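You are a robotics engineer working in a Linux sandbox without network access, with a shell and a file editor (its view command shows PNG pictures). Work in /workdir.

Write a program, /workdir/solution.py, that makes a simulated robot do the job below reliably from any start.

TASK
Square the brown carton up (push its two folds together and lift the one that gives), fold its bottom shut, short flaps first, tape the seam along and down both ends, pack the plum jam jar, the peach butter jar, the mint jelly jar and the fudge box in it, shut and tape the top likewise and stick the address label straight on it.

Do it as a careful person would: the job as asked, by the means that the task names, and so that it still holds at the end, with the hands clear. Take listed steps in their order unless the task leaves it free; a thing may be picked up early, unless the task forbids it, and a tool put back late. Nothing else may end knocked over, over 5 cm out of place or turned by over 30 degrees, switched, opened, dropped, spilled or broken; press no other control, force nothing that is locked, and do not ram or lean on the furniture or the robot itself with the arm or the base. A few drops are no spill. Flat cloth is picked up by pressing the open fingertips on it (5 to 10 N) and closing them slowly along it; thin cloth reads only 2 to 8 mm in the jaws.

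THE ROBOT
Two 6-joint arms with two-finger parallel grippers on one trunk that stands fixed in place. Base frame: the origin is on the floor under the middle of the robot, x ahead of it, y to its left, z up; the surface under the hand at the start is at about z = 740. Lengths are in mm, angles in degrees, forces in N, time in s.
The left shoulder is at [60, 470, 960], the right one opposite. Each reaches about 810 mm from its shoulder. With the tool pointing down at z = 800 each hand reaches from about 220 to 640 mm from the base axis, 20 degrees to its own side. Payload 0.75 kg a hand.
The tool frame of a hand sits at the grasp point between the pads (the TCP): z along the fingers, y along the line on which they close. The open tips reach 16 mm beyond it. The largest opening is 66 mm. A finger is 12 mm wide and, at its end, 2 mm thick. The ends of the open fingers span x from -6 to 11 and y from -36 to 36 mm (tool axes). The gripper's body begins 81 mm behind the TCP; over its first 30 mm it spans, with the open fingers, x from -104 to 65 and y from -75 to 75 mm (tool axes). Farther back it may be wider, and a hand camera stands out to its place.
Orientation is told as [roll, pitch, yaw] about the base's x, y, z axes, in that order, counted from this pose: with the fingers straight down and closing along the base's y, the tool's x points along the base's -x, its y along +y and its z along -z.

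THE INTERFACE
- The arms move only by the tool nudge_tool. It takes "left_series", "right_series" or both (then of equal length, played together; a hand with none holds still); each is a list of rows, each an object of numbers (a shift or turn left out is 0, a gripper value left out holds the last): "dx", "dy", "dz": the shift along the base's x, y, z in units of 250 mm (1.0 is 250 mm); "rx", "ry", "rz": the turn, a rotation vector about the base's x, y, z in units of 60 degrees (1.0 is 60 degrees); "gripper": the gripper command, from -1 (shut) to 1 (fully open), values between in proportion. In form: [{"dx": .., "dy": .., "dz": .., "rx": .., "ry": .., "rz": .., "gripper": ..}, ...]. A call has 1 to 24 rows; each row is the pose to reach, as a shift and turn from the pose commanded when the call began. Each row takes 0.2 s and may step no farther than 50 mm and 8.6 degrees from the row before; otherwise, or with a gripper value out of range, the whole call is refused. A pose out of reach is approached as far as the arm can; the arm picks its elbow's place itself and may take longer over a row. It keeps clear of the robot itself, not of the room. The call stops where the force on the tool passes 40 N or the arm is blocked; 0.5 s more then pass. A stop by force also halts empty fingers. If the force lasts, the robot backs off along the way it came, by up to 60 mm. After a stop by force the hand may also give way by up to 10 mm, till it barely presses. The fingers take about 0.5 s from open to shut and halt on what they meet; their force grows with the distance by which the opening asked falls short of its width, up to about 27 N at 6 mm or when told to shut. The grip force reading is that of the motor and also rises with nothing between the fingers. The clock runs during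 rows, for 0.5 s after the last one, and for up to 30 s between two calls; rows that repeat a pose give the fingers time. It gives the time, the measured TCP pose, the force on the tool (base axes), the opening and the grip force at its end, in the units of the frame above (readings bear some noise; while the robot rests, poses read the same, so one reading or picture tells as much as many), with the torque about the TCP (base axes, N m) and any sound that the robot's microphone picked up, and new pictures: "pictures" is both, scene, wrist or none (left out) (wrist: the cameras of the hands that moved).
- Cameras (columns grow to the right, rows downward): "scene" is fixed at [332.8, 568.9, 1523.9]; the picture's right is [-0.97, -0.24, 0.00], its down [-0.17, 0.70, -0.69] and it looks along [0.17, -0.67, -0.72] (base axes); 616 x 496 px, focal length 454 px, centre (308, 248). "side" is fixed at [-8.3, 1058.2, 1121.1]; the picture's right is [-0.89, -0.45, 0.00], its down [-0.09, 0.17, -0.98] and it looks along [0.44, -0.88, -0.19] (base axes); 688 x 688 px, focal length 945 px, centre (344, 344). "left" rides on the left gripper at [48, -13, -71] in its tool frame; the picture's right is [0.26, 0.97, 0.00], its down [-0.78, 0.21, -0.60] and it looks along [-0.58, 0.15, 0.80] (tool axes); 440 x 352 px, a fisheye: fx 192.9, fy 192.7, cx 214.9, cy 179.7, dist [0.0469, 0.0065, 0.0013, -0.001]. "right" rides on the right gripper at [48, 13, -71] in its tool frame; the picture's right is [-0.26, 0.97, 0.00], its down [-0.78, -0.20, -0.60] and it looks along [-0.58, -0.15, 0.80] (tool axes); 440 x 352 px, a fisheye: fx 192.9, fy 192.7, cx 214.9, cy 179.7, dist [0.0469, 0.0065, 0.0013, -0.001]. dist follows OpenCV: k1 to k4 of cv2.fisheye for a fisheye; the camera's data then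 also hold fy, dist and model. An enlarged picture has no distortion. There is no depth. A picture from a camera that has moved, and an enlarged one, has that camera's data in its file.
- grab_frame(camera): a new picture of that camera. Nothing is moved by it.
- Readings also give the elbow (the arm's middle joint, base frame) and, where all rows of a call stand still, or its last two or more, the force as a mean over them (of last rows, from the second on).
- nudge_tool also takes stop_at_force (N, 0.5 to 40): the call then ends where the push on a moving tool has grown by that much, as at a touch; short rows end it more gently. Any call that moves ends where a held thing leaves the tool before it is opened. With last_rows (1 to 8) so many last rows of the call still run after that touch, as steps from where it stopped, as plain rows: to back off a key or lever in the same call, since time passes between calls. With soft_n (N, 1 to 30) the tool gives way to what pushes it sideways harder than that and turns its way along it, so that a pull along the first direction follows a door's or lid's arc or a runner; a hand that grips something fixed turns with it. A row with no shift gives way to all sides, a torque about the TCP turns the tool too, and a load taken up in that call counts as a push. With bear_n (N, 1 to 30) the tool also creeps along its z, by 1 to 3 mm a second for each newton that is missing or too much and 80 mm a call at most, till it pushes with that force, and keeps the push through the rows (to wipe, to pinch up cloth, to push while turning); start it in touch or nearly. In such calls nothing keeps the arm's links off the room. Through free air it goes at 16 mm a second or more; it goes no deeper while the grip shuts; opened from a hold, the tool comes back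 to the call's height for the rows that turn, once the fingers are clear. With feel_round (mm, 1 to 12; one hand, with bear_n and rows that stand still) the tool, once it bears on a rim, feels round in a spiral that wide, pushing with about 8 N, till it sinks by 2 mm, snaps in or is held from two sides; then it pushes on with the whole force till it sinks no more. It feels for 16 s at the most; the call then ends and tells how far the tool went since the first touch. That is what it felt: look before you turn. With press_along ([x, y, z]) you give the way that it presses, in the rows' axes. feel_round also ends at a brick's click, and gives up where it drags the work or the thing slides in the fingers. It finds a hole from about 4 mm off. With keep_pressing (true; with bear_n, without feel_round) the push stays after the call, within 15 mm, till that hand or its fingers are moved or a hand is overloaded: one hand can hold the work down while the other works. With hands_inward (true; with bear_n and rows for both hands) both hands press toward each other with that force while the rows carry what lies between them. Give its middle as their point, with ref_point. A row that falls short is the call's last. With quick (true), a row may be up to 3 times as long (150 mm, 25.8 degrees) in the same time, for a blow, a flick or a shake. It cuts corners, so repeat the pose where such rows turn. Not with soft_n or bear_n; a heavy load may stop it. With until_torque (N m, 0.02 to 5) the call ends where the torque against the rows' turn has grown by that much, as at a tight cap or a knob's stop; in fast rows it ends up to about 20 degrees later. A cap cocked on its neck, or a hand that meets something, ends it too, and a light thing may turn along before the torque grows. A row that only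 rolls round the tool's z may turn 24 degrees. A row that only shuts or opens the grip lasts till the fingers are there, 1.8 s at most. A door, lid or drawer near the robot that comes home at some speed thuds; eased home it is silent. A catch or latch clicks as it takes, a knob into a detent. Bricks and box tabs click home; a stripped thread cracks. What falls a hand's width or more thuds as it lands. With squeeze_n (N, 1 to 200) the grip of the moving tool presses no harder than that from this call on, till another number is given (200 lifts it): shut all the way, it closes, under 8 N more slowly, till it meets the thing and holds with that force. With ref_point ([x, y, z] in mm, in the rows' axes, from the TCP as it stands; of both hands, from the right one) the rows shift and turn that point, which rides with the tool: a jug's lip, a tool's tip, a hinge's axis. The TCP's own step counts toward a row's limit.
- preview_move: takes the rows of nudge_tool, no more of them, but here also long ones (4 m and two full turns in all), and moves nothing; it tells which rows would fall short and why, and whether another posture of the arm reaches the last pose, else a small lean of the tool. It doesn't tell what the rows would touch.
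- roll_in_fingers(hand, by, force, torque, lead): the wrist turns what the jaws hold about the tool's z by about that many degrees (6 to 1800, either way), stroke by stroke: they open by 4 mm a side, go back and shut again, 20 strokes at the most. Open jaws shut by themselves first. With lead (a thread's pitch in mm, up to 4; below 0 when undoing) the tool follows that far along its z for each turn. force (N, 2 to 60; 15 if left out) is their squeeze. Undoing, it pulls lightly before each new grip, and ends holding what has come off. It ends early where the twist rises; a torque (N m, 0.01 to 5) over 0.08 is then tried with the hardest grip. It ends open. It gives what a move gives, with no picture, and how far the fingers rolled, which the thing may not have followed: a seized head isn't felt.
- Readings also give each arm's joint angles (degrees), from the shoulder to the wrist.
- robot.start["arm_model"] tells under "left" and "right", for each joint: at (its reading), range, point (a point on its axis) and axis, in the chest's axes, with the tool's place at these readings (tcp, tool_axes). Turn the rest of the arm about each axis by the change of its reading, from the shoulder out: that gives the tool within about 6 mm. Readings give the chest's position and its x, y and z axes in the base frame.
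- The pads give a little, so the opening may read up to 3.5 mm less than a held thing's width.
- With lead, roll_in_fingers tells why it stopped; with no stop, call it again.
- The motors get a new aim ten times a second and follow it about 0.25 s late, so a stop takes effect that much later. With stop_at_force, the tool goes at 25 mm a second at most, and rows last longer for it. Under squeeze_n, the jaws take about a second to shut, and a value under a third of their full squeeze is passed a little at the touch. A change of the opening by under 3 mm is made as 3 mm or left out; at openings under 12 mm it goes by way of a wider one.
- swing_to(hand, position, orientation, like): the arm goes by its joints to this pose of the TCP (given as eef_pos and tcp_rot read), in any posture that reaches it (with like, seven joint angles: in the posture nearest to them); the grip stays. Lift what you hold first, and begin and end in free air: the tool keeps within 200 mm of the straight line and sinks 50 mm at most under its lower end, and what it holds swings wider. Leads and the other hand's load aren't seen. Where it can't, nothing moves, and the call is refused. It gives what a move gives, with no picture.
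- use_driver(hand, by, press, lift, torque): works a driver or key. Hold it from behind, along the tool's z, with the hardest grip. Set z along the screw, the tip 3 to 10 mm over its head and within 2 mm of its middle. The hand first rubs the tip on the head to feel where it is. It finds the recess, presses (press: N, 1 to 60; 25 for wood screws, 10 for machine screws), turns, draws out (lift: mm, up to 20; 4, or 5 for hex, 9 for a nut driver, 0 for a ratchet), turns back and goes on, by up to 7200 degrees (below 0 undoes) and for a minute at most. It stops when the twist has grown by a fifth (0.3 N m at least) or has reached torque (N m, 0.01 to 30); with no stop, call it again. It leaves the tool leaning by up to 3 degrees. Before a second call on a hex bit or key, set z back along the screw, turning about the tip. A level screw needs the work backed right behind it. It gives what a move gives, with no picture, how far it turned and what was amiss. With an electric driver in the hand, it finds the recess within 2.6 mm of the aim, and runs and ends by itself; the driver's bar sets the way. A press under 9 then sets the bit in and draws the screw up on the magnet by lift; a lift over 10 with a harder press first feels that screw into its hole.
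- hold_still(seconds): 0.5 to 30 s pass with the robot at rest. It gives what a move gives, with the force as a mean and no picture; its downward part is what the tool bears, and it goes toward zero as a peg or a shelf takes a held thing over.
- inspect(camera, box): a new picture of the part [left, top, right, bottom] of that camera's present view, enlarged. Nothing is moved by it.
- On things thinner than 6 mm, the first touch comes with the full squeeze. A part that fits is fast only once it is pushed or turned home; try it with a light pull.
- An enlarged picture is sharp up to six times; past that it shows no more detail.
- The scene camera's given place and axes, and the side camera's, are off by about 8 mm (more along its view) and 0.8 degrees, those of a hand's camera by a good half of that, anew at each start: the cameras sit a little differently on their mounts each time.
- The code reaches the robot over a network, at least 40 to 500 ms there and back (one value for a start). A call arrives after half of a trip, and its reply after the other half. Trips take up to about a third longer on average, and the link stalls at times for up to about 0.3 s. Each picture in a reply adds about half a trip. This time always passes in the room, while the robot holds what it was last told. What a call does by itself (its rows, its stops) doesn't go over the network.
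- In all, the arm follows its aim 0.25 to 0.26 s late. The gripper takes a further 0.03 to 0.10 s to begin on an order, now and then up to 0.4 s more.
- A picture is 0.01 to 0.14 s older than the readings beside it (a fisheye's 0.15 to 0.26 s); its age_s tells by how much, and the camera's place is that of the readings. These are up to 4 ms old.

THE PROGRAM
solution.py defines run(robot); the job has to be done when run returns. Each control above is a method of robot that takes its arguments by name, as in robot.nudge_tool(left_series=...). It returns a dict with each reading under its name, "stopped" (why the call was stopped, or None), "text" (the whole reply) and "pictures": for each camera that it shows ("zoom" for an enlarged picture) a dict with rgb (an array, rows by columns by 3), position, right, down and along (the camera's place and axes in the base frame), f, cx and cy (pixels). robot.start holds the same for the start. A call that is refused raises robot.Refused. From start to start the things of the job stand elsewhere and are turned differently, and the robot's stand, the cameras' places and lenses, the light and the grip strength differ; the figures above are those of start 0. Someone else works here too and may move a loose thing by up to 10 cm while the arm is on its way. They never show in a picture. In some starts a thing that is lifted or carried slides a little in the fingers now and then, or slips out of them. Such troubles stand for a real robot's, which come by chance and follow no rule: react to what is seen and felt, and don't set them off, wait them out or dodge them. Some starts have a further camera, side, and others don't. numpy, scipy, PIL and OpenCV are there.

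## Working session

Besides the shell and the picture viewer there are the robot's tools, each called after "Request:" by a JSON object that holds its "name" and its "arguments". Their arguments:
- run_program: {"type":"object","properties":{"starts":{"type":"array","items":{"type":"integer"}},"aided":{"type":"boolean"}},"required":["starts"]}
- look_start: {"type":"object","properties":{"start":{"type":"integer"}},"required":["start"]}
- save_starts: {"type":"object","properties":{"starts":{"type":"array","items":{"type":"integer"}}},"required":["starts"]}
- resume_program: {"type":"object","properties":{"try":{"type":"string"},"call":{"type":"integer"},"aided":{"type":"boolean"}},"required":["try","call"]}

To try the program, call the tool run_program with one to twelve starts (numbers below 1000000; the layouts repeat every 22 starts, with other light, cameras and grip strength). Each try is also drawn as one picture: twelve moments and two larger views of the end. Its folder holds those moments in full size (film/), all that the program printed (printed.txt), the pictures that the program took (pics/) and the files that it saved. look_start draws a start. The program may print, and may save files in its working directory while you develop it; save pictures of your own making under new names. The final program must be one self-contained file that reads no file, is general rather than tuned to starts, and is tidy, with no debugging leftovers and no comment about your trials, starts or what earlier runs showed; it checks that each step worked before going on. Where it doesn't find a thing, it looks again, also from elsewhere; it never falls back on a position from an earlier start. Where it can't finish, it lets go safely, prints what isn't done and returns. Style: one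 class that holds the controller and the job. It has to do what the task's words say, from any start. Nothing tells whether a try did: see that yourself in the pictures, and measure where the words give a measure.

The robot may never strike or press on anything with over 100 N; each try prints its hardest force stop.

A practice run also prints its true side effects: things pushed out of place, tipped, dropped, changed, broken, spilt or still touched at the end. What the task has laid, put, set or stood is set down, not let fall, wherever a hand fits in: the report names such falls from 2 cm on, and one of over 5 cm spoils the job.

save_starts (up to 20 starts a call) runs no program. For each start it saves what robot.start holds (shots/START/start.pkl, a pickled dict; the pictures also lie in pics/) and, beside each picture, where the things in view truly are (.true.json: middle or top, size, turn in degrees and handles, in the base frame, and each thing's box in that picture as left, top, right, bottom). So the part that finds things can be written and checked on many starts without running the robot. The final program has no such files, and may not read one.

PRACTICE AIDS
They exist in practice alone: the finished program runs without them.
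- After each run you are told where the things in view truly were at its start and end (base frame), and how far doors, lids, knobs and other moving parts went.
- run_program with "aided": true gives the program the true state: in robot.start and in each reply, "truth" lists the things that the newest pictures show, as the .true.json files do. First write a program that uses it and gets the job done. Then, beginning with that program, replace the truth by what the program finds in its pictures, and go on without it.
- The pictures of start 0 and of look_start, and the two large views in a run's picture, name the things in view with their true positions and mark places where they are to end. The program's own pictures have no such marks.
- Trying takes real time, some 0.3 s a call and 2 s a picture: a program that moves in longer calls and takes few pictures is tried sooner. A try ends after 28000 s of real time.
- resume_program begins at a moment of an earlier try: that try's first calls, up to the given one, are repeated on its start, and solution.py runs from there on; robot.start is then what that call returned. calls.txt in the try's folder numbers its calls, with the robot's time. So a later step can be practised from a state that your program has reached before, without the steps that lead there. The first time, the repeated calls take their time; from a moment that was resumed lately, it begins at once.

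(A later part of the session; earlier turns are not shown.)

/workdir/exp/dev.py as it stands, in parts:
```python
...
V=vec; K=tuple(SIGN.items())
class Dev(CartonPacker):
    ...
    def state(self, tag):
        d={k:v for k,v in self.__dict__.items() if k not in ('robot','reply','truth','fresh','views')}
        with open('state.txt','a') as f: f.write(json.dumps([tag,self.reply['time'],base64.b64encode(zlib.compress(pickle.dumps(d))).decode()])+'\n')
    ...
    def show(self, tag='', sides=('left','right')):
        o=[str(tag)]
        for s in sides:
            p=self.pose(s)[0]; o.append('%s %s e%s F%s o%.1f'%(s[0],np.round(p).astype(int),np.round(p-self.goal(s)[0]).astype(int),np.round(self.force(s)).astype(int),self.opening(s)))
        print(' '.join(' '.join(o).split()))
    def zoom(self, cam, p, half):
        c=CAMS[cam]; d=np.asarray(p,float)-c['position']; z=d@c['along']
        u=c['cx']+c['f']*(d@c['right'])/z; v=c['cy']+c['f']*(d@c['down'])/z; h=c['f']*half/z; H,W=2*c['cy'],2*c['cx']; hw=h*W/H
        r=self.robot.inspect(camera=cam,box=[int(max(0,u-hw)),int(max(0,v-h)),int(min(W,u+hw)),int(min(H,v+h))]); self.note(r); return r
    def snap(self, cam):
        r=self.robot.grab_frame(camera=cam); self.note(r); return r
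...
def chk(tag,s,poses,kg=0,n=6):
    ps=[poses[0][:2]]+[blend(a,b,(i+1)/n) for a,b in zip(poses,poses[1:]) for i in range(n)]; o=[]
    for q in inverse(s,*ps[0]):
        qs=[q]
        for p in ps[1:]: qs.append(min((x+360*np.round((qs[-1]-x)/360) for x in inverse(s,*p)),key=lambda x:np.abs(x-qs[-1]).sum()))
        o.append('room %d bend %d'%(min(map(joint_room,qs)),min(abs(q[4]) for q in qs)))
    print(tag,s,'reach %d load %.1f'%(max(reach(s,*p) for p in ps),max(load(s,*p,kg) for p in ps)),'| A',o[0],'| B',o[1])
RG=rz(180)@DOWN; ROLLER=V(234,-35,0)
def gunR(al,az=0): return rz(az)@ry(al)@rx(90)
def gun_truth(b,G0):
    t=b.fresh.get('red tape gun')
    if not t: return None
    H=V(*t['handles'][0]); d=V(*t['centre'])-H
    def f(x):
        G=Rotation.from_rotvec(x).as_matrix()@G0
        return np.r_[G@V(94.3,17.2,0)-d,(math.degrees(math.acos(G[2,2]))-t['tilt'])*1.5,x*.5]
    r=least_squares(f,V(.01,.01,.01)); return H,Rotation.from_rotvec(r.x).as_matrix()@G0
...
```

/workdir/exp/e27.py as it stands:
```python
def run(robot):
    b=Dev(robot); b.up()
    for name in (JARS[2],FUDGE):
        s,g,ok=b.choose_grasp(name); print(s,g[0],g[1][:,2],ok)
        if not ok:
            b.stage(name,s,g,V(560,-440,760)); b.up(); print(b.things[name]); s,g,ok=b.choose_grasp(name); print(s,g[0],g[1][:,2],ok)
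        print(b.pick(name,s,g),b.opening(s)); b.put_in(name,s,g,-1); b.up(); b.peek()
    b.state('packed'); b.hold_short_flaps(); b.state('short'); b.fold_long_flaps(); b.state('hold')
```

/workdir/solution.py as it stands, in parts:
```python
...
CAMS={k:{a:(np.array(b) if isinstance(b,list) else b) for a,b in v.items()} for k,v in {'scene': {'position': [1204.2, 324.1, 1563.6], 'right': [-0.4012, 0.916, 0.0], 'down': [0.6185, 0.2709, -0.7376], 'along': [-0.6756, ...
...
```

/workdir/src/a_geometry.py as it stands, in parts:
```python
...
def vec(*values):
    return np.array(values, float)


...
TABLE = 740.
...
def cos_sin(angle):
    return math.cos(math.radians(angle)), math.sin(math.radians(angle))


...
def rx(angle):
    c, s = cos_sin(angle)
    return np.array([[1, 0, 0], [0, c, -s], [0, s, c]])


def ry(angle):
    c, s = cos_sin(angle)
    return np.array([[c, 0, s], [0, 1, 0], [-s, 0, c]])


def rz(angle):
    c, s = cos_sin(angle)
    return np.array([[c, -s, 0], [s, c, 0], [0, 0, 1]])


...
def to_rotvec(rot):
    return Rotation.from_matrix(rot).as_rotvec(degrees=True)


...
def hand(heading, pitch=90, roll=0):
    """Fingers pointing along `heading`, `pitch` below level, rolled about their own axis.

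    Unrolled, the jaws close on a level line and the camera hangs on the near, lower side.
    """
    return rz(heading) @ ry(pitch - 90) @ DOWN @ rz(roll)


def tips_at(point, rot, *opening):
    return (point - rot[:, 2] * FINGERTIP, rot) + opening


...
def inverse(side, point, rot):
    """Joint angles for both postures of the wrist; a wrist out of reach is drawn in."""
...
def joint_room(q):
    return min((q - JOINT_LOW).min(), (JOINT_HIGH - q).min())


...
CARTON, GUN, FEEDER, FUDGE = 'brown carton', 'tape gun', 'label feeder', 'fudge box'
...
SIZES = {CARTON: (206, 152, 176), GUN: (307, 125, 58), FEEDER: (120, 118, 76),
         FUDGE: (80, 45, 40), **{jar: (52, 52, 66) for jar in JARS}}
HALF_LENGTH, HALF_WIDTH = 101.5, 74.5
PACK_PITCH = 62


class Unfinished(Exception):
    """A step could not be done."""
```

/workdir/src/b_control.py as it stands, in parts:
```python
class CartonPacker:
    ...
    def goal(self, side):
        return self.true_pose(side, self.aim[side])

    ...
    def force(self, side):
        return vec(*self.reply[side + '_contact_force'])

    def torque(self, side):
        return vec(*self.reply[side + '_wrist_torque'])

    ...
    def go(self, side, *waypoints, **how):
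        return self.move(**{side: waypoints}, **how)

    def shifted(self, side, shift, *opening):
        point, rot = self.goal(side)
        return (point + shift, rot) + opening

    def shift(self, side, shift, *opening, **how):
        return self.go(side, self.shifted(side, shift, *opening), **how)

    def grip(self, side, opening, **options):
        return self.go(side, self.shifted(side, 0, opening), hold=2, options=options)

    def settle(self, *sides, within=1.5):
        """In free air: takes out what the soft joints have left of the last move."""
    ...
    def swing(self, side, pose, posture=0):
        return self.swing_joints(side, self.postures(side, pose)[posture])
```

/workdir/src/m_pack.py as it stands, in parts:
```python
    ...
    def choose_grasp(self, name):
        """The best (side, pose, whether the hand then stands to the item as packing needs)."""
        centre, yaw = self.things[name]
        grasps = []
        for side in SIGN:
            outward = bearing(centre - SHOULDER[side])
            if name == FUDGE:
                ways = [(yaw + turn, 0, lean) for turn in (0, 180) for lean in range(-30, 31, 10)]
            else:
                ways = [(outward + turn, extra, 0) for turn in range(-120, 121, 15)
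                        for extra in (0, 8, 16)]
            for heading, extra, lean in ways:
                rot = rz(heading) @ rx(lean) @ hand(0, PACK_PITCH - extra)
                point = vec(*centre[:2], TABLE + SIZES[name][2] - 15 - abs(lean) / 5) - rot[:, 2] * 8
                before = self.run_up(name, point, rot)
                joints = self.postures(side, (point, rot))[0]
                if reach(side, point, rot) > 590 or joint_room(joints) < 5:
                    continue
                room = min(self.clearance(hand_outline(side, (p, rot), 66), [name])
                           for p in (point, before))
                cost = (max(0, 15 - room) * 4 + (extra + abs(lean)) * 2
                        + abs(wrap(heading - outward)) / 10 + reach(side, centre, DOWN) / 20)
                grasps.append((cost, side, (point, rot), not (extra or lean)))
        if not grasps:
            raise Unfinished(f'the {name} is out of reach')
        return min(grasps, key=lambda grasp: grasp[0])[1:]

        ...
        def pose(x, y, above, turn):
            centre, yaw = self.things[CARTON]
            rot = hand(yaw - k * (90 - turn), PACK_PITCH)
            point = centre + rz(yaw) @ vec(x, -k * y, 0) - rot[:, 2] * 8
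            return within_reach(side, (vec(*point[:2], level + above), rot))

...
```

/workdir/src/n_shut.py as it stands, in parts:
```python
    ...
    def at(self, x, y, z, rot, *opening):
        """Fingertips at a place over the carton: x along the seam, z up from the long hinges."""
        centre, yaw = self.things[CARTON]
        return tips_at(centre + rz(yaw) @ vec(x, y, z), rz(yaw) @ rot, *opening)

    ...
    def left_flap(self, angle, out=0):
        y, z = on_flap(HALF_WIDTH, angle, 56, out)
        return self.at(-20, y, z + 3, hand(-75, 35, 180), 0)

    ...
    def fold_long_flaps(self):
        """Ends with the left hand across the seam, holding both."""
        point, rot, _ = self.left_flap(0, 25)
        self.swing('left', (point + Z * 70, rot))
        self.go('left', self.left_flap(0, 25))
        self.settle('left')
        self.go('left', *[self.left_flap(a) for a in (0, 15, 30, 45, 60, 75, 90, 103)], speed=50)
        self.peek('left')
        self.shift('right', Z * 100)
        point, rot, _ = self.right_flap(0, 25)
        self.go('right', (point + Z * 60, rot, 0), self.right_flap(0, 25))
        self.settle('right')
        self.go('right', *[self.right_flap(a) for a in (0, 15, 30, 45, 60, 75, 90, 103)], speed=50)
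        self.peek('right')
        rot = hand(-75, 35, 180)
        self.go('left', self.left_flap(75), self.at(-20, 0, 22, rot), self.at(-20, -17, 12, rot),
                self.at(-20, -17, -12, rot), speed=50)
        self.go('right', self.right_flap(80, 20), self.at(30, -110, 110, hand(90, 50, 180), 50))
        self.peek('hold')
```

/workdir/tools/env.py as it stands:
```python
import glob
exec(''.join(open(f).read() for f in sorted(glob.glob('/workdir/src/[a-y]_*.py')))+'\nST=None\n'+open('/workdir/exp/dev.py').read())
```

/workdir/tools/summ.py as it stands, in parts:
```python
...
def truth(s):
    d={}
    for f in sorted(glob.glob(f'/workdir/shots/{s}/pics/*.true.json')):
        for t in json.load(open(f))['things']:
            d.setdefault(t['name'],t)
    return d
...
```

```bash
cd /workdir
./pv 61 4 380 7 14
cat > src/o_tape.py <<'E'

    # ------------------------------------------------------------------ taping

    def gun_lying(self, roll, up=0, turn=0):
        """The hand on the gun's handle, with the gun rolled up about its length on the table."""
        centre, yaw = self.gun_home
        c, s = cos_sin(roll)
        axes = rz(yaw + turn) @ rx(roll)
        handle = vec(*centre[:2], TABLE + 29 * c + 48 * s + up) - rz(yaw) @ GUN_CENTRE
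        return handle + axes @ self.gun_grip[0], axes @ self.gun_grip[1]

    def take_gun(self):
        self.gun_home = self.things[GUN]
        self.gun_grip = GUN_GRIP
        point = self.gun_lying(0)[0]
        rot = self.gun_lying(10)[1]
        self.swing('right', (point - rot[:, 2] * 130, rot), posture=1)
        self.go('right', (point - rot[:, 2] * 50, rot, 50))
        self.settle('right')
        self.go('right', (point, rot), speed=60)
        self.grip('right', 0)
        self.payload['right'] = .45
        self.go('right', *[self.gun_lying(roll) for roll in (10, 20, 30, 40)], self.gun_lying(55, 30),
                self.gun_lying(75, 90, -10), self.gun_lying(90, 200, -25), turn=20)

    def put_gun_back(self):
        self.go('right', self.gun_lying(90, 280, -25), self.gun_lying(90, 200, -25),
                self.gun_lying(75, 90, -10), self.gun_lying(55, 30), turn=20)
        self.settle('right')
        self.go('right', *[self.gun_lying(roll) for roll in (40, 30, 20, 10)], turn=20, speed=40)
        self.grip('right', 60)
        self.payload['right'] = 0
        self.shift('right', -130 * self.goal('right')[1][:, 2])

    def roller_at(self, x, z, pitch, twist=0):
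        """The hand that puts the roller here over the seam; a twist of the wrist presses it on."""
        centre, yaw = self.things[CARTON]
        axes = rz(yaw) @ ry(pitch) @ rx(90)
        point = centre + rz(yaw) @ vec(x, 0, z) + axes @ (self.gun_grip[0] - ROLLER)
        return point, rz(yaw) @ ry(pitch + twist) @ rx(90) @ self.gun_grip[1]

    def roll(self, *places, speed=30):
        done = self.go('right', *[self.roller_at(*place) for place in places], speed=speed, turn=15)
        self.tape_report(places[-1])
        return done

    def tape_seam(self):
        """One strip: up the far end, along the seam and down the near end."""
        self.go('right', self.gun_lying(90, self.things[CARTON][0][2] - 610, -25))
        self.roll((150, 90, 45), (138, 40, 84), speed=120)
        self.measure_gun()
        self.roll((132, -45, 84), speed=60)
        self.settle('right')
        self.roll((116, -45, 84), (110, -45, 84, 22))
        self.roll((110, -8, 84, 22))
        self.roll((116, -8, 84))
        self.measure_gun()
        self.roll((116, 24, 86), (90, 24, 88))
        self.roll((82, 4, 88), (72, -8, 88))
        self.roll((55, -9, 88))
        self.go('left', self.shifted('left', Z * 50), self.at(-20, 50, 40, HOLDING),
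                self.at(-20, 50, -14, HOLDING), speed=60)
        self.roll((-20, -9, 86), speed=40)
        self.roll((-75, -9, 84))
        self.roll((-100, -9, 82), (-128, -4, 78))
        self.roll((-128, -14, 40))
        self.measure_gun()
        self.roll((-128, -14, 40))
        self.settle('right')
        self.roll((-112, -14, 40), (-108, -14, 40, -20))
        self.roll((-108, -50, 40, -20))
        for pitch in (47, 54, 60):
            self.roll((-108, -50, pitch, -20))
            if 'snap' in self.reply['text']:
                break
        self.roll((-125, -50, 48), (-150, -50, 48), (-150, 50, 48), speed=60)
        self.go('left', self.shifted('left', Z * 70), self.shifted('left', vec(30, 100, 100)))
        self.roll((0, 120, 45), speed=100)
E
python3 - <<'E'
s=open('src/a_geometry.py').read()
s=s.replace("PACK_PITCH = 62\n","""PACK_PITCH = 62
HOLDING = hand(-75, 35, 180)
# The gun's frame: from the handle's middle toward the roller, toward the roll, and across.
GUN_CENTRE, ROLLER = vec(94.3, 17.2, 0), vec(234, -35, 0)
GUN_GRIP = vec(52, 0, -1), hand(180)
""")
open('src/a_geometry.py','w').write(s)
s=open('src/n_shut.py').read()
s=s.replace("""        rot = hand(-75, 35, 180)
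""","").replace("hand(-75, 35, 180)","HOLDING").replace("self.at(-20, 0, 22, rot), self.at(-20, -17, 12, rot)","self.at(-20, 0, 22, HOLDING), self.at(-20, -17, 12, HOLDING)").replace("self.at(-20, -17, -12, rot)","self.at(-20, -17, -14, HOLDING)")
open('src/n_shut.py','w').write(s)
s=open('src/m_pack.py').read()
s=s.replace("TABLE + SIZES[name][2] - 15 - abs(lean) / 5)","TABLE + (32 if name == FUDGE else 51) - abs(lean) / 3)")
open('src/m_pack.py','w').write(s)
s=open('exp/dev.py').read()
s=s.replace("if n!=CARTON","if n!=CARTON").replace("ROLLER=V(234,-35,0)","pass")
s+='''
def _gun(b):
    p,R=b.pose('right'); G=R@b.gun_grip[1].T; c=p+G@(V(150,0,0)-b.gun_grip[0])
    for cam in ('scene','side','right'):
        if cam in CAMS: b.zoom(cam,c,130)
        elif cam=='right': b.snap(cam)
        g=gun_truth(b,G)
        if g: return g
def _mg(b):
    g=_gun(b); p,R=b.pose('right'); gr=g[1].T@(p-g[0]); a=to_rotvec(g[1].T@R@RG.T); print('  grip',gr,a)
    b.gun_grip=V(gr[0],0,gr[2]),ry(a[1])@RG
def _tr(b,l):
    c,az=b.things[CARTON]; W=rz(az); g=_gun(b) if b.verbose else None; s=''
    if g: s='true %s a%.0f c%s'%(np.round(W.T@(g[0]+g[1]@ROLLER-c)),math.degrees(math.asin(-g[1][2,0])),b.fresh.get('brown carton',{}).get('centre'))
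    print(l,'t%.2f'%(b.torque('right')@W[:,1]),'e',np.round(W.T@(b.pose('right')[0]-b.goal('right')[0])),'F%.0f'%b.force('right')[2],s)
Dev.measure_gun=_mg; Dev.tape_report=_tr; Dev.verbose=True
'''
open('exp/dev.py','w').write(s)
E
cat > exp/e28.py <<'E'
def run(robot):
    b=Dev(robot); b.up(); b.take_gun(); b.state('gun'); b.tape_seam(); b.state('cut'); b.peek(); b.zoom('side',b.things[CARTON][0],150); b.put_gun_back(); b.up(); print(b.things[GUN],b.gun_home); b.state('back')
E
./mk exp/e28.py 2 61 hold
```

```text
resume /workdir/runs/061_start2 279
```

View /workdir/view/a.jpg

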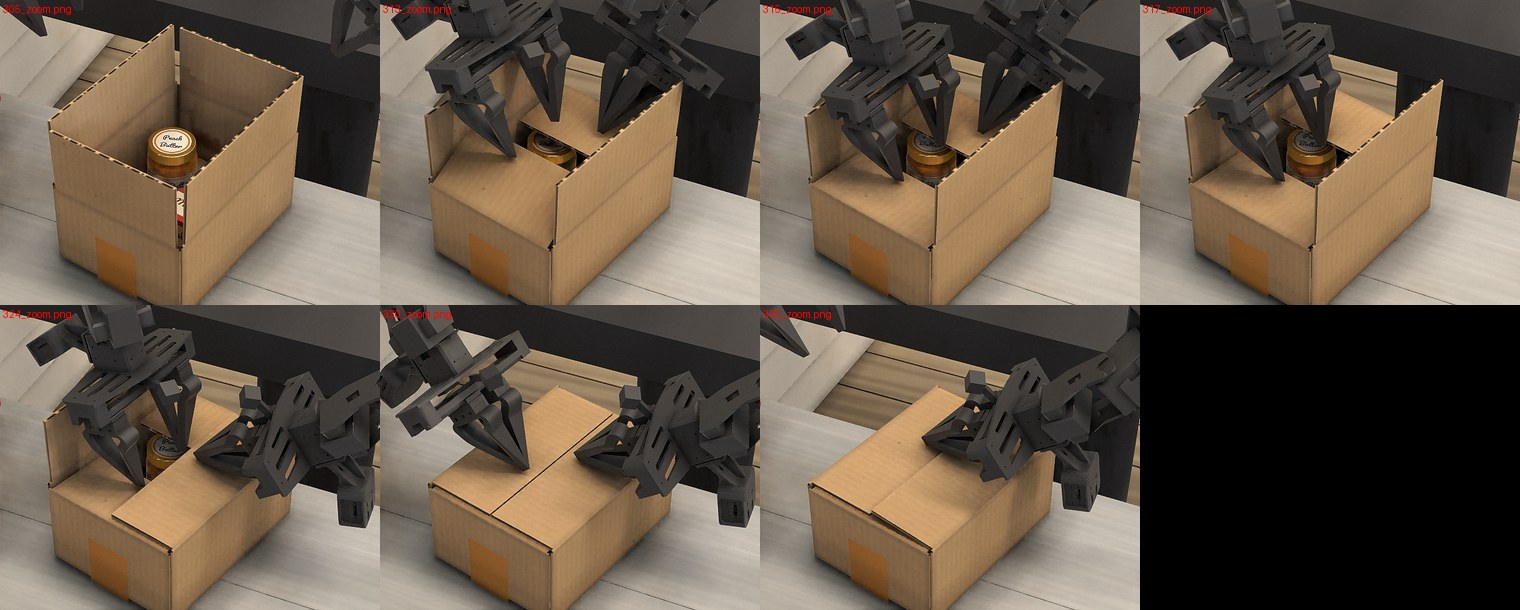

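Request:
{"name": "resume_program", "arguments": {"try": "runs/061_start2", "call": 279, "aided": true}}

```text
start 2: the program ran to its end; ended at 525 s after 66 calls; force stops 0; side effects: none; picture: runs/062_start2/film.png
truly, at the start (base frame, mm): brown carton middle [465.0, 82.0, 742.0], turned -90.0 degrees; plum jam jar middle [665.0, 209.0, 773.0], turned -21.0 degrees; brown carton inside top [423.0, 82.0, 816.0], turned -90.0 degrees; peach butter jar middle [664.0, 446.0, 773.0], turned -117.0 degrees; mint jelly jar middle [583.0, -393.0, 773.0], turned -55.0 degrees; fudge box middle [712.0, -365.0, 760.0], turned 94.0 degrees; address label middle [415.0, 380.0, 815.0], turned -90.0 degrees; brown carton left bottom flap middle [384.0, 110.0, 748.0], turned to 0.0 degrees (shut 90.0, open 0.0); label feeder middle [441.0, 380.0, 777.0], turned -90.0 degrees; brown carton left wall middle [465.0, 110.0, 748.0], turned to 2.0 degrees (shut 90.0, open 0.0); brown carton front bottom flap middle [380.0, 82.0, 742.0], turned to 0.0 degrees (shut 90.0, open 0.0); brown carton left top flap middle [546.0, 110.0, 748.0], turned to 0.0 degrees (shut 90.0, open 0.0); brown carton front top flap middle [550.0, 82.0, 742.0], turned to 0.0 degrees (shut 90.0, open 0.0); brown carton back bottom flap middle [380.0, -62.0, 751.0], turned to 0.0 degrees (shut 90.0, open 0.0); brown carton back wall middle [465.0, -62.0, 751.0], turned to 178.0 degrees (shut 90.0, open 0.0); brown carton right bottom flap middle [384.0, -90.0, 744.0], turned to -0.0 degrees (shut 90.0, open 0.0)
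truly, at the end (base frame, mm): brown carton middle [412.0, -94.0, 790.0], turned 166.0 degrees; plum jam jar middle [468.0, -73.0, 780.0], turned -67.0 degrees; peach butter jar middle [381.0, -48.0, 780.0], turned 104.0 degrees; mint jelly jar middle [388.0, 33.0, 780.0], turned 49.0 degrees; fudge box middle [445.0, 7.0, 765.0], turned 75.0 degrees; address label middle [415.0, 380.0, 815.0], turned -90.0 degrees; brown carton back top flap middle [438.0, 15.0, 838.0], turned to 90.0 degrees (shut 90.0, open 0.0); red tape gun middle [478.0, -266.0, 769.0], turned 4.0 degrees; brown carton back wall middle [447.0, 50.0, 790.0], turned to 90.2 degrees (shut 90.0, open 0.0); brown carton right top flap middle [366.0, -6.0, 834.0], turned to 89.9 degrees (shut 90.0, open 0.0); brown carton left top flap middle [492.0, -38.0, 834.0], turned to 89.9 degrees (shut 90.0, open 0.0); brown carton front top flap middle [420.0, -58.0, 838.0], turned to 90.2 degrees (shut 90.0, open 0.0); brown carton back bottom flap middle [438.0, 15.0, 742.0], turned to 90.0 degrees (shut 90.0, open 0.0); brown carton right wall middle [331.0, 3.0, 790.0], turned to 89.8 degrees (shut 90.0, open 0.0); brown carton left wall middle [528.0, -46.0, 790.0], turned to 89.8 degrees (shut 90.0, open 0.0); brown carton right bottom flap middle [366.0, -6.0, 745.0], turned to 89.7 degrees (shut 90.0, open 0.0)
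truly, parts that move: brown carton left bottom flap turns from 90 (shut) to 0 (open) degrees: 0 at the start, 0 to 0 on the way, 0 at the end; brown carton left wall turns from 90 (shut) to 0 (open) degrees: 2 at the start, 2 to 89.8 on the way, 89.8 at the end; brown carton front bottom flap turns from 90 (shut) to 0 (open) degrees: 0 at the start, 0 to 90.4 on the way, 90 at the end; brown carton left top flap turns from 90 (shut) to 0 (open) degrees: 0 at the start, -0.9 to 95.8 on the way, 89.9 at the end; brown carton front top flap turns from 90 (shut) to 0 (open) degrees: 0 at the start, -2.6 to 90.3 on the way, 90.2 at the end; brown carton back bottom flap turns from 90 (shut) to 0 (open) degrees: 0 at the start, 0 to 90 on the way, 90 at the end; brown carton back wall turns from 90 (shut) to 0 (open) degrees: 178 at the start, 90.2 to 178 on the way, 90.2 at the end; brown carton right bottom flap turns from 90 (shut) to 0 (open) degrees: -0 at the start, -0 to 90.1 on the way, 89.7 at the end
C [429.  -21.7 840. ] -14.0 plum[ 50. -40. -60.] peac[-40. -37. -60.] mint[-53.  43. -60.] fudg[  9.  32. -74.]
(138, 40, 84) t0.19 e [ 1. -1. -9.] F-4 true [141.   7.  27.] a83 c[412.0, -94.0, 790.0]
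  grip [48.  -3.2 -6.2] [ 0.2 -5.4 -0.2]
(132, -45, 84) t0.13 e [-1. -1. -8.] F-2 true [133.  -5. -52.] a85 c[412.0, -94.0, 790.0]
  ! ['heard: rip']
(110, -45, 84, 22) t-1.02 e [11. -7.  4.] F-4 true [116.  -1. -44.] a86 c[412.0, -94.0, 790.0]
  ! ['heard: rip']
(110, -8, 84, 22) t-0.86 e [11. -8.  3.] F-8 true [113.  -2.  -6.] a86 c[412.0, -94.0, 790.0]
(116, -8, 84) t0.07 e [-0. -1.  3.] F-5 true [122.   9. -11.] a83 c[412.0, -94.0, 790.0]
  grip [42.1 -3.7 -6.8] [-2.3 -8.1 -0.6]
(90, 24, 88) t0.10 e [-2. -0.  1.] F-5 true [93. -1. 25.] a88 c[412.0, -94.0, 790.0]
  ! ['heard: rip']
(72, -8, 88) t0.11 e [ 1. -2. 21.] F1 true [80.  1. 12.] a87 c[412.0, -94.0, 790.0]
  ! ['heard: rip']
(55, -9, 88) t0.06 e [ 1. -2. 22.] F2 true [65.  6. 12.] a86 c[412.0, -94.0, 790.0]
  ! ['heard: rip, rip']
(-20, -9, 86) t0.06 e [ 2. -2. 21.] F1 true [-13.   8.  13.] a85 c[412.0, -94.0, 790.0]
  ! ['heard: rip, rip']
(-75, -9, 84) t0.02 e [ 2. -2. 21.] F1 true [-67.   8.  13.] a83 c[412.0, -94.0, 790.0]
  ! ['heard: rip']
(-128, -4, 78) t0.15 e [ 2. -1.  3.] F-6 true [-125.    2.   -0.] a79 c[412.0, -94.0, 790.0]
(-128, -14, 40) t0.32 e [ 4. -1.  3.] F-1 true [-126.   -1.  -14.] a42 c[412.0, -94.0, 790.0]
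  grip [40.5 -2.8 -2.2] [-0.7 -6.9  0.4]
(-128, -14, 40) t0.29 e [ 4. -0.  1.] F-8 true [-124.   -2.  -12.] a41 c[412.0, -94.0, 790.0]
  ! ['heard: rip']
(-108, -14, 40, -20) t1.34 e [-9.  1.  1.] F-1 true [-117.    1.  -15.] a42 c[412.0, -94.0, 790.0]
  ! ['heard: rip']
(-108, -50, 40, -20) t1.14 e [-12.   1.   1.] F-2 true [-117.    4.  -47.] a40 c[412.0, -94.0, 790.0]
  ! ['heard: snap, rip, snap, rip, snap']
(-108, -50, 47, -20) t1.21 e [-13.   1.  -0.] F-8 true [-117.    3.  -49.] a47 c[412.0, -94.0, 790.0]
(-150, 50, 48) t0.19 e [-1. -0.  0.] F-7 true [-188.   -1.   31.] a62 c[412.0, -94.0, 790.0]
(0, 120, 45) t0.22 e [-2. -0.  0.] F-5 true [-38.  -2.  98.] a59 c[412.0, -94.0, 790.0]
l [452 145 934] e[ 0 0 -1] F[ 5 -2 -2] o0.0 r [ 319 8 1122] e[-2 0 0] F[-3 -4 -5] o25.2
 C ([412.0, -94.0, 790.0], 166.0, 90) bbf=90 btf=90 bw=90.2 fbf=90 ftf=90.2 ltf=89.9 lw=89.8 rtf=89.9 rw=89.8
C [430.  -21.7 840. ] -14.0 plum[ 49. -41. -60.] peac[-41. -37. -60.] mint[-54.  43. -60.] fudg[  8.  31. -75.]
(array([ 478., -266.,  769.]), 4.0) (array([ 481., -263.,  769.]), 6.0)
```

```bash
cd /workdir
ls runs/062_start2/pics | wc -l; ./pv 62 4 380 16 26
```

```text
52
```

View /workdir/view/a.jpg

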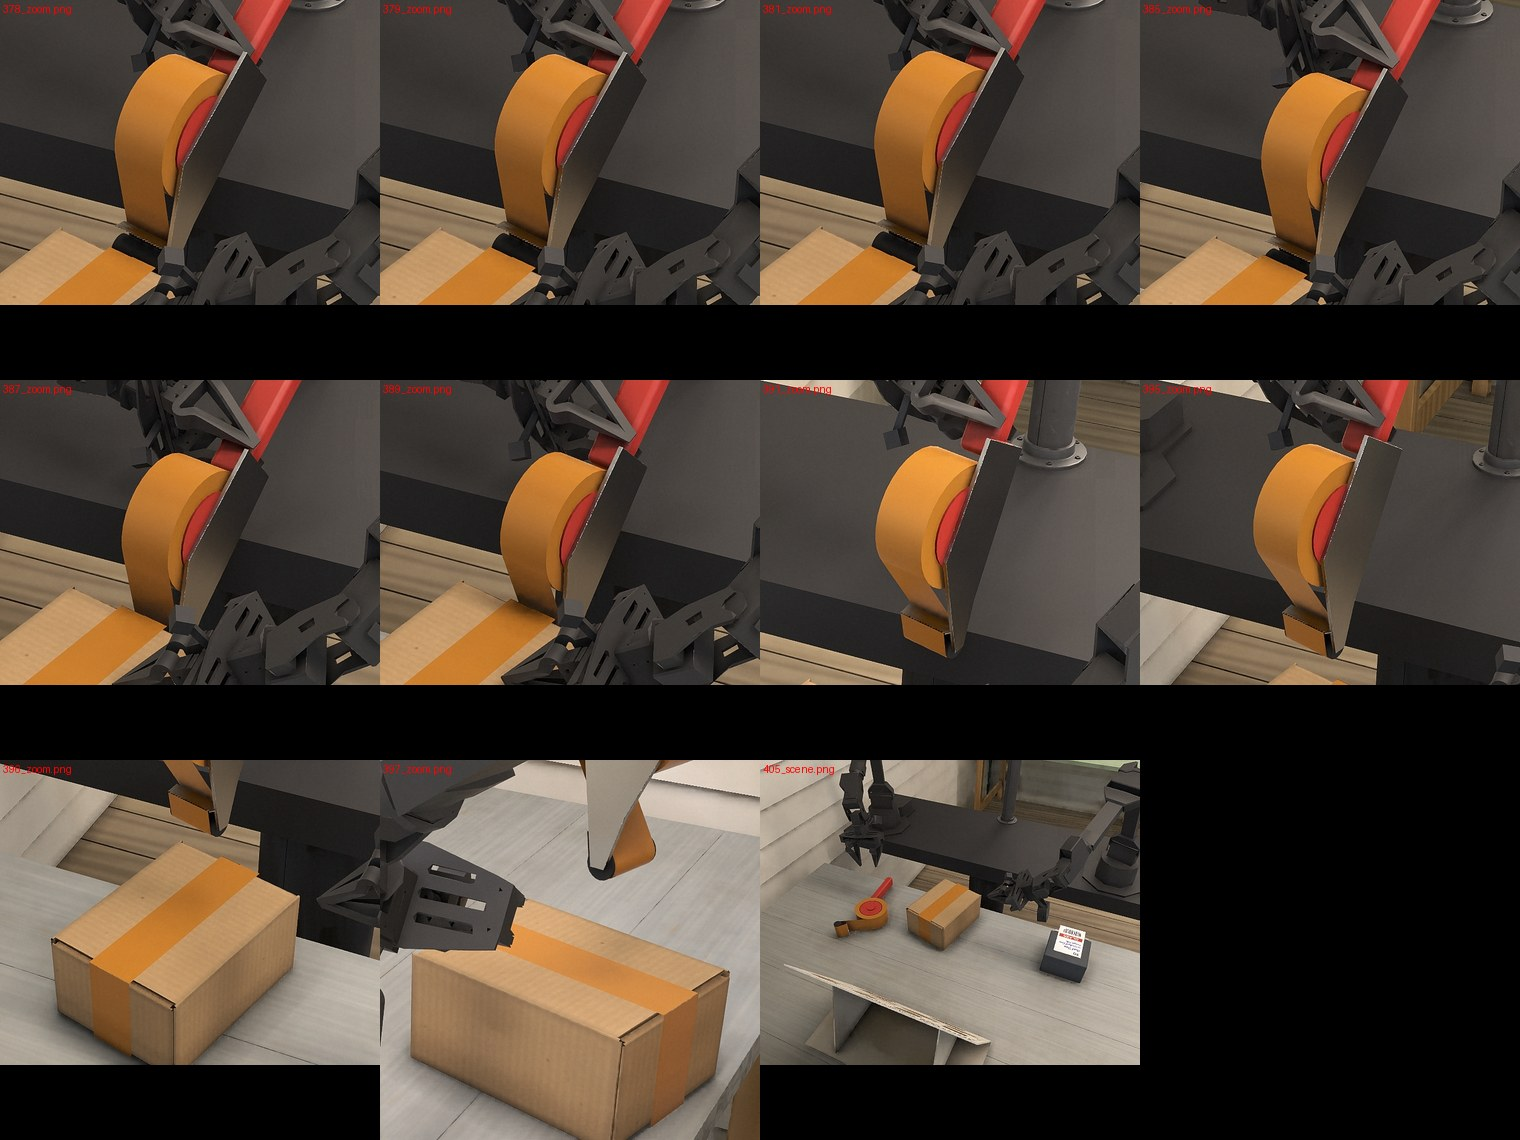

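```bash
cd /workdir && cat > exp/e29.py <<'E'
def run(robot):
    b=Dev(robot); b.up(); t=b.truth['address label']; print(t,b.truth['label feeder']); L=V(*t['centre']); a=t['yaw']+90; W=rz(a)
    for roll in (90,-90):
        R=hand(a-70,15,roll); chk('pin','left',[tips_at(L+W@V(-49,22,0),R)]*2); print(R[:,0],inverse('left',*tips_at(L+W@V(-49,22,0),R)))
    R=hand(a-70,15,90)
    if R[0,0]>0: R=hand(a-70,15,-90)
    p=tips_at(L+W@V(-49,22,0),R)[0]; f=rz(a-70)@X
    post=int(np.argmax([joint_room(q) for q in inverse('left',p,R)]))
    b.shift('left',V(0,0,60)); b.swing('left',(p-f*60+Z*110,R),post); b.go('left',(p-f*45,R,24)); b.settle('left'); b.snap('left'); b.zoom('side',L,90); b.zoom('scene',L,90)
    b.go('left',(p,R),speed=30); b.show('at'); b.zoom('side',L,90); b.zoom('scene',L,90); b.state('at')
    b.grip('left',0); b.show('grip'); b.zoom('side',L,90)
    for d in (V(0,0,15),V(-20,0,25),V(-40,0,40)):
        b.shift('left',d,speed=30); b.show(d); b.zoom('scene',L+V(-20,0,30),110); print(b.fresh.get('address label'))
    b.snap('left'); b.zoom('side',L+V(-60,0,80),110); b.state('label')
E
./mk exp/e29.py 2 62 back
```

```text
resume /workdir/runs/062_start2 344
```

Request:
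{"name": "resume_program", "arguments": {"try": "runs/062_start2", "call": 344, "aided": true}}

```text
start 2: the program ran to its end; ended at 543 s after 21 calls; force stops 0; side effects: parcel label is still touched; picture: runs/063_start2/film.png
truly, at the start (base frame, mm): brown carton middle [465.0, 82.0, 742.0], turned -90.0 degrees; plum jam jar middle [665.0, 209.0, 773.0], turned -21.0 degrees; brown carton inside top [423.0, 82.0, 816.0], turned -90.0 degrees; peach butter jar middle [664.0, 446.0, 773.0], turned -117.0 degrees; mint jelly jar middle [583.0, -393.0, 773.0], turned -55.0 degrees; fudge box middle [712.0, -365.0, 760.0], turned 94.0 degrees; address label middle [415.0, 380.0, 815.0], turned -90.0 degrees; brown carton left bottom flap middle [384.0, 110.0, 748.0], turned to 0.0 degrees (shut 90.0, open 0.0); label feeder middle [441.0, 380.0, 777.0], turned -90.0 degrees; brown carton left wall middle [465.0, 110.0, 748.0], turned to 2.0 degrees (shut 90.0, open 0.0); brown carton front bottom flap middle [380.0, 82.0, 742.0], turned to 0.0 degrees (shut 90.0, open 0.0); brown carton left top flap middle [546.0, 110.0, 748.0], turned to 0.0 degrees (shut 90.0, open 0.0); brown carton front top flap middle [550.0, 82.0, 742.0], turned to 0.0 degrees (shut 90.0, open 0.0); brown carton back bottom flap middle [380.0, -62.0, 751.0], turned to 0.0 degrees (shut 90.0, open 0.0); brown carton back wall middle [465.0, -62.0, 751.0], turned to 178.0 degrees (shut 90.0, open 0.0); brown carton right bottom flap middle [384.0, -90.0, 744.0], turned to -0.0 degrees (shut 90.0, open 0.0)
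truly, at the end (base frame, mm): brown carton middle [412.0, -94.0, 790.0], turned 166.0 degrees; address label middle [352.0, 387.0, 869.0], turned -92.0 degrees; red tape gun middle [478.0, -268.0, 769.0], turned 7.0 degrees; label feeder middle [441.0, 380.0, 777.0], turned -90.0 degrees; brown carton front top flap middle [420.0, -58.0, 838.0], turned to 90.2 degrees (shut 90.0, open 0.0); brown carton left top flap middle [492.0, -38.0, 834.0], turned to 89.9 degrees (shut 90.0, open 0.0); brown carton left wall middle [528.0, -46.0, 790.0], turned to 89.8 degrees (shut 90.0, open 0.0); brown carton right top flap middle [366.0, -6.0, 834.0], turned to 89.9 degrees (shut 90.0, open 0.0); brown carton back top flap middle [438.0, 15.0, 838.0], turned to 90.0 degrees (shut 90.0, open 0.0); brown carton right wall middle [331.0, 3.0, 790.0], turned to 89.8 degrees (shut 90.0, open 0.0); brown carton back bottom flap middle [438.0, 15.0, 742.0], turned to 90.0 degrees (shut 90.0, open 0.0); brown carton back wall middle [447.0, 50.0, 790.0], turned to 90.2 degrees (shut 90.0, open 0.0)
truly, parts that move: brown carton left bottom flap turns from 90 (shut) to 0 (open) degrees: 0 at the start, 0 to 0 on the way, 0 at the end; brown carton left wall turns from 90 (shut) to 0 (open) degrees: 2 at the start, 2 to 89.8 on the way, 89.8 at the end; brown carton front bottom flap turns from 90 (shut) to 0 (open) degrees: 0 at the start, 0 to 0 on the way, 0 at the end; brown carton left top flap turns from 90 (shut) to 0 (open) degrees: 0 at the start, 0 to 90 on the way, 89.9 at the end; brown carton front top flap turns from 90 (shut) to 0 (open) degrees: 0 at the start, 0 to 90.3 on the way, 90.2 at the end; brown carton back bottom flap turns from 90 (shut) to 0 (open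) degrees: 0 at the start, 0 to 90 on the way, 90 at the end; brown carton back wall turns from 90 (shut) to 0 (open) degrees: 178 at the start, 90.2 to 178 on the way, 90.2 at the end; brown carton right bottom flap turns from 90 (shut) to 0 (open) degrees: -0 at the start, -0 to -0 on the way, -0 at the end
C [430.  -21.7 840. ] -14.0 plum[ 49. -41. -60.] peac[-41. -37. -60.] mint[-54.  43. -60.] fudg[  8.  31. -75.]
{'name': 'address label', 'centre': [415.0, 380.0, 815.0], 'size': [76.0, 114.0, 0.0], 'yaw': -90.0, 'tilt': 0, 'foot_top_z': [814.0, 816.0]} {'name': 'label feeder', 'centre': [441.0, 380.0, 777.0], 'size': [120.0, 118.0, 75.0], 'yaw': -90.0, 'tilt': 0, 'foot_top_z': [740.0, 815.0]}
pin left reach 281 load 5.5 | A room 33 bend 76 | B room 28 bend 76
[ 0.9  0.3 -0. ] [array([-28.6,  36. , 135.8,  79.4,  76.4,  98.3]), array([ -28.6,   36. ,  135.8, -100.6,  -76.4,  -81.7])]
pin left reach 281 load 5.5 | A room 33 bend 76 | B room 28 bend 76
[-0.9 -0.3 -0. ] [array([-28.6,  36. , 135.8,  79.4,  76.4, -81.7]), array([ -28.6,   36. ,  135.8, -100.6,  -76.4,   98.3])]
at l [361 418 818] e[ 0 1 -2] F[ 2 2 -5] o24.1 r [ 416 -311 902] e[ 0 -2 0] F[ 1 1 -1] o59.8
grip l [361 417 822] e[0 0 3] F[0 4 3] o0.0 r [ 416 -311 902] e[ 0 -2 0] F[ 1 0 -1] o59.8
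[ 0. 0. 15.] l [360 416 832] e[ 0 0 -2] F[ 2 1 -4] o0.0 r [ 416 -311 903] e[ 0 -2 1] F[ 1 0 -1] o59.8
{'name': 'address label', 'centre': [414.0, 380.0, 824.0], 'size': [76.0, 114.0, 0.0], 'yaw': -91.0, 'tilt': 9, 'foot_top_z': [815.0, 834.0]}
[-20. 0. 25.] l [341 416 857] e[ 0 0 -2] F[ 3 0 -4] o0.0 r [ 417 -311 903] e[ 1 -1 2] F[ 1 0 -1] o59.8
{'name': 'address label', 'centre': [393.0, 383.0, 837.0], 'size': [76.0, 114.0, 0.0], 'yaw': -92.0, 'tilt': 24, 'foot_top_z': [815.0, 859.0]}
[-40. 0. 40.] l [302 417 897] e[ 1 0 -2] F[ 2 2 -4] o0.0 r [ 417 -311 903] e[ 1 -1 2] F[ 1 1 -2] o59.8
{'name': 'address label', 'centre': [352.0, 387.0, 869.0], 'size': [76.0, 114.0, 0.0], 'yaw': -92.0, 'tilt': 31, 'foot_top_z': [841.0, 898.0]}
```

```bash
cd /workdir && ./pv 63 4 330 2 13
```

```text
(no output)
```

View /workdir/view/a.jpg

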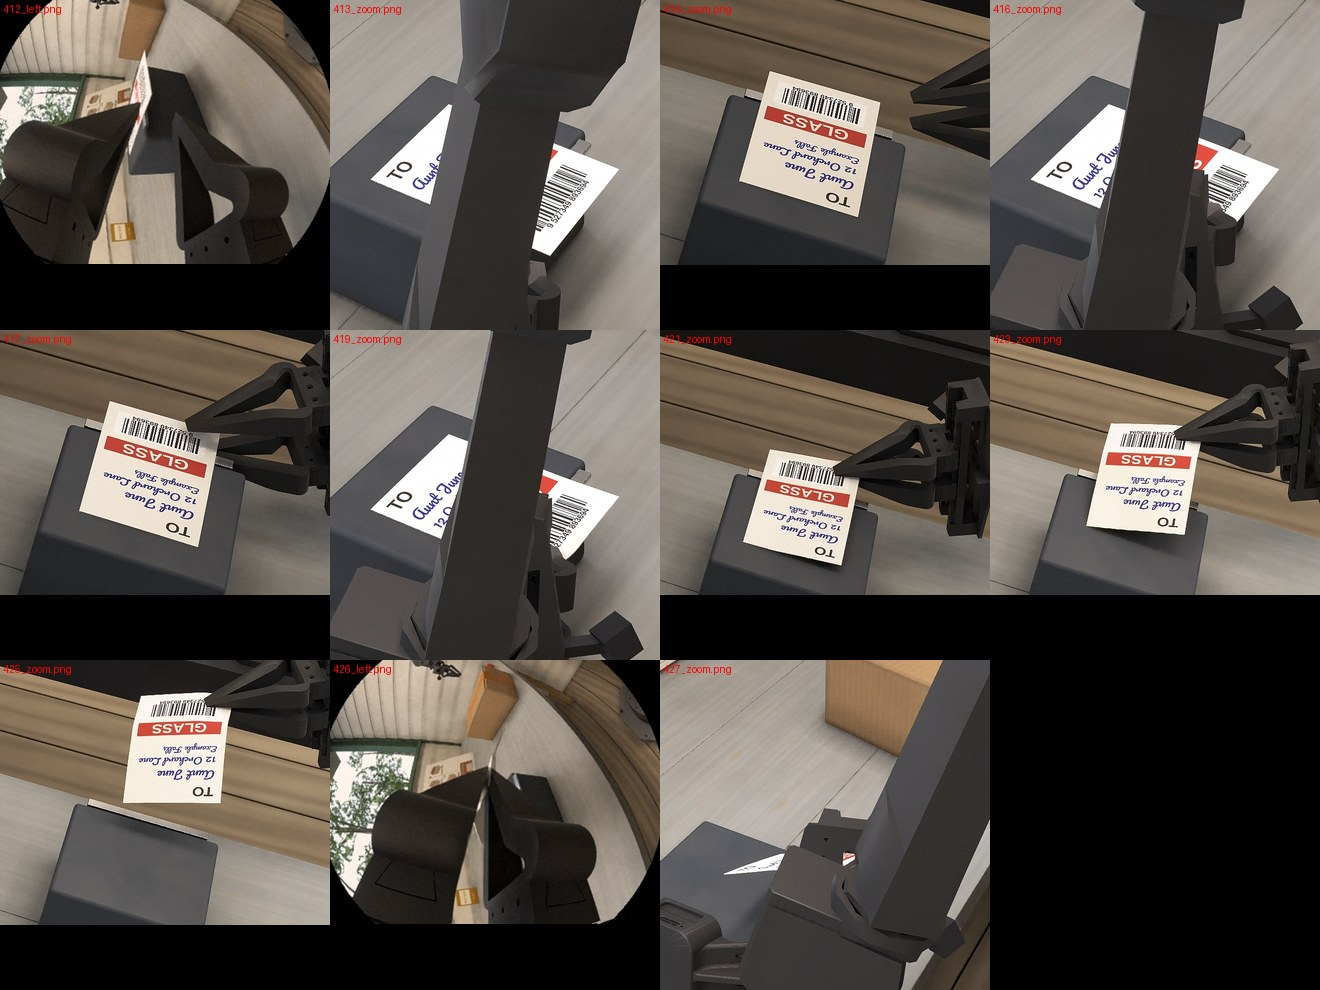

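```bash
cd /workdir
cat > exp/e30.py <<'E'
def run(robot):
    b=Dev(robot); c,az=b.things[CARTON]
    def rep(t):
        b.show(t); b.zoom('scene',c,110); l=b.fresh.get('address label'); print('  ',l and (rz(-az)@(V(*l['centre'])-c),l['yaw']+90-az,l['tilt'],l['foot_top_z']))
    def P(dx,dy,z,p,r): return b.at(-49+dx,55+dy,z,rx(0)@ry(-r)@hand(-70,p,-90))
    b.swing('right',b.at(0,-60,150,hand(90,60),0))
    b.shift('left',Z*50); b.go('left',P(0,0,90,8,15)); b.settle('left'); rep('above')
    for z,p,r in ((40,8,15),(25,8,12),(14,12,5),(7,15,0)):
        b.go('left',P(0,0,z,p,r),speed=30); rep(z)
    b.state('laid')
    def D(x,y,z,o=50): return b.at(x,y,z,hand(90,60),o)
    b.go('right',D(22,25,30)); b.go('right',D(22,25,-6),speed=40); rep('press')
    b.grip('left',14); b.shift('left',-50*b.goal('left')[1][:,2]*V(1,1,0),speed=30); rep('out'); b.shift('left',V(0,60,100))
    for x,y in ((22,60),(22,5),(-22,5),(-22,32),(-22,60)): b.go('right',b.shifted('right',Z*26),D(x,y,20),D(x,y,-6),speed=70)
    b.shift('right',V(0,-80,120)); rep('end'); b.zoom('side',c,110)
E
./mk exp/e30.py 2 63 label
```

```text
resume /workdir/runs/063_start2 362
```

Request:
{"name": "resume_program", "arguments": {"try": "runs/063_start2", "call": 365, "aided": true}}

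```text
start 2: the program ran to its end; ended at 579 s after 29 calls; force stops 0; side effects: none; picture: runs/064_start2/film.png
truly, at the start (base frame, mm): brown carton middle [465.0, 82.0, 742.0], turned -90.0 degrees; plum jam jar middle [665.0, 209.0, 773.0], turned -21.0 degrees; brown carton inside top [423.0, 82.0, 816.0], turned -90.0 degrees; peach butter jar middle [664.0, 446.0, 773.0], turned -117.0 degrees; mint jelly jar middle [583.0, -393.0, 773.0], turned -55.0 degrees; fudge box middle [712.0, -365.0, 760.0], turned 94.0 degrees; address label middle [415.0, 380.0, 815.0], turned -90.0 degrees; brown carton left bottom flap middle [384.0, 110.0, 748.0], turned to 0.0 degrees (shut 90.0, open 0.0); label feeder middle [441.0, 380.0, 777.0], turned -90.0 degrees; brown carton left wall middle [465.0, 110.0, 748.0], turned to 2.0 degrees (shut 90.0, open 0.0); brown carton front bottom flap middle [380.0, 82.0, 742.0], turned to 0.0 degrees (shut 90.0, open 0.0); brown carton left top flap middle [546.0, 110.0, 748.0], turned to 0.0 degrees (shut 90.0, open 0.0); brown carton front top flap middle [550.0, 82.0, 742.0], turned to 0.0 degrees (shut 90.0, open 0.0); brown carton back bottom flap middle [380.0, -62.0, 751.0], turned to 0.0 degrees (shut 90.0, open 0.0); brown carton back wall middle [465.0, -62.0, 751.0], turned to 178.0 degrees (shut 90.0, open 0.0); brown carton right bottom flap middle [384.0, -90.0, 744.0], turned to -0.0 degrees (shut 90.0, open 0.0)
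truly, at the end (base frame, mm): brown carton middle [412.0, -91.0, 790.0], turned 165.0 degrees; address label middle [438.0, 16.0, 840.0], turned -104.0 degrees; brown carton front top flap middle [422.0, -55.0, 838.0], turned to 90.2 degrees (shut 90.0, open 0.0); brown carton back top flap middle [440.0, 17.0, 838.0], turned to 90.0 degrees (shut 90.0, open 0.0); brown carton right top flap middle [368.0, -2.0, 834.0], turned to 89.8 degrees (shut 90.0, open 0.0); brown carton left top flap middle [494.0, -35.0, 834.0], turned to 89.8 degrees (shut 90.0, open 0.0); brown carton back wall middle [450.0, 53.0, 790.0], turned to 90.2 degrees (shut 90.0, open 0.0); brown carton right wall middle [333.0, 7.0, 790.0], turned to 89.8 degrees (shut 90.0, open 0.0); brown carton left wall middle [530.0, -45.0, 790.0], turned to 89.8 degrees (shut 90.0, open 0.0); label feeder middle [441.0, 380.0, 777.0], turned -90.0 degrees; red tape gun middle [478.0, -268.0, 769.0], turned 7.0 degrees
truly, parts that move: brown carton left bottom flap turns from 90 (shut) to 0 (open) degrees: 0 at the start, 0 to 0 on the way, 0 at the end; brown carton left wall turns from 90 (shut) to 0 (open) degrees: 2 at the start, 2 to 89.8 on the way, 89.8 at the end; brown carton front bottom flap turns from 90 (shut) to 0 (open) degrees: 0 at the start, 0 to 90 on the way, 90 at the end; brown carton left top flap turns from 90 (shut) to 0 (open) degrees: 0 at the start, 0 to 89.9 on the way, 89.8 at the end; brown carton front top flap turns from 90 (shut) to 0 (open) degrees: 0 at the start, 0 to 90.2 on the way, 90.2 at the end; brown carton back bottom flap turns from 90 (shut) to 0 (open) degrees: 0 at the start, 0 to 90 on the way, 90 at the end; brown carton back wall turns from 90 (shut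) to 0 (open) degrees: 178 at the start, 90.2 to 178 on the way, 90.2 at the end; brown carton right bottom flap turns from 90 (shut) to 0 (open) degrees: -0 at the start, -0 to -0 on the way, -0 at the end
above l [394 59 930] e[1 0 0] F[ 3 -3 -2] o0.0 r [414 -90 997] e[0 2 1] F[-2 -2 0] o59.8
   (array([-2.4, 38.3, 83. ]), 4.0, 18, [908.0, 939.0])
40 l [395 60 882] e[1 1 1] F[-4 2 3] o0.0 r [414 -90 997] e[0 2 1] F[-2 -2 -1] o59.8
   (array([-1.9, 40.5, 35. ]), 4.0, 18, [859.0, 891.0])
25 l [394 60 867] e[0 0 0] F[-4 2 2] o0.0 r [414 -90 997] e[0 2 2] F[-2 -1 0] o59.8
   (array([-3.6, 39. , 18. ]), 3.0, 19, [840.0, 875.0])
14 l [394 59 856] e[ 0 0 -1] F[-1 1 -3] o0.0 r [414 -90 997] e[0 2 2] F[-1 -1 -1] o59.8
   (array([-3.6, 34.9,  8. ]), 0.0, 11, [840.0, 856.0])
7 l [395 60 851] e[1 1 0] F[-1 1 -3] o0.0 r [414 -90 996] e[0 2 1] F[-2 -2 -1] o59.8
   (array([-2.6, 35.1,  6. ]), 0.0, 3, [840.0, 852.0])
press l [396 60 851] e[2 1 0] F[ 0 3 -5] o0.0 r [455 -8 859] e[-1 3 11] F[ 0 -4 11] o50.0
   (array([-2.4, 34.2,  6. ]), 0.0, 3, [840.0, 852.0])
out l [390 107 850] e[ 1 0 -1] F[ 3 -3 -4] o14.0 r [455 -8 858] e[ 0 2 10] F[-5 -5 12] o50.0
   (array([-2.6, 35.1,  2. ]), 0.0, 0, [840.0, 845.0])
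end l [388 169 951] e[-1 2 0] F[ 2 -2 -2] o14.0 r [421 -44 968] e[0 2 0] F[4 4 0] o50.0
   (array([-1.4, 38.5,  0. ]), 0.0, 0, [840.0, 840.0])
```

```bash
cd /workdir && ./pv 64 5 300
```

```text
(no output)
```

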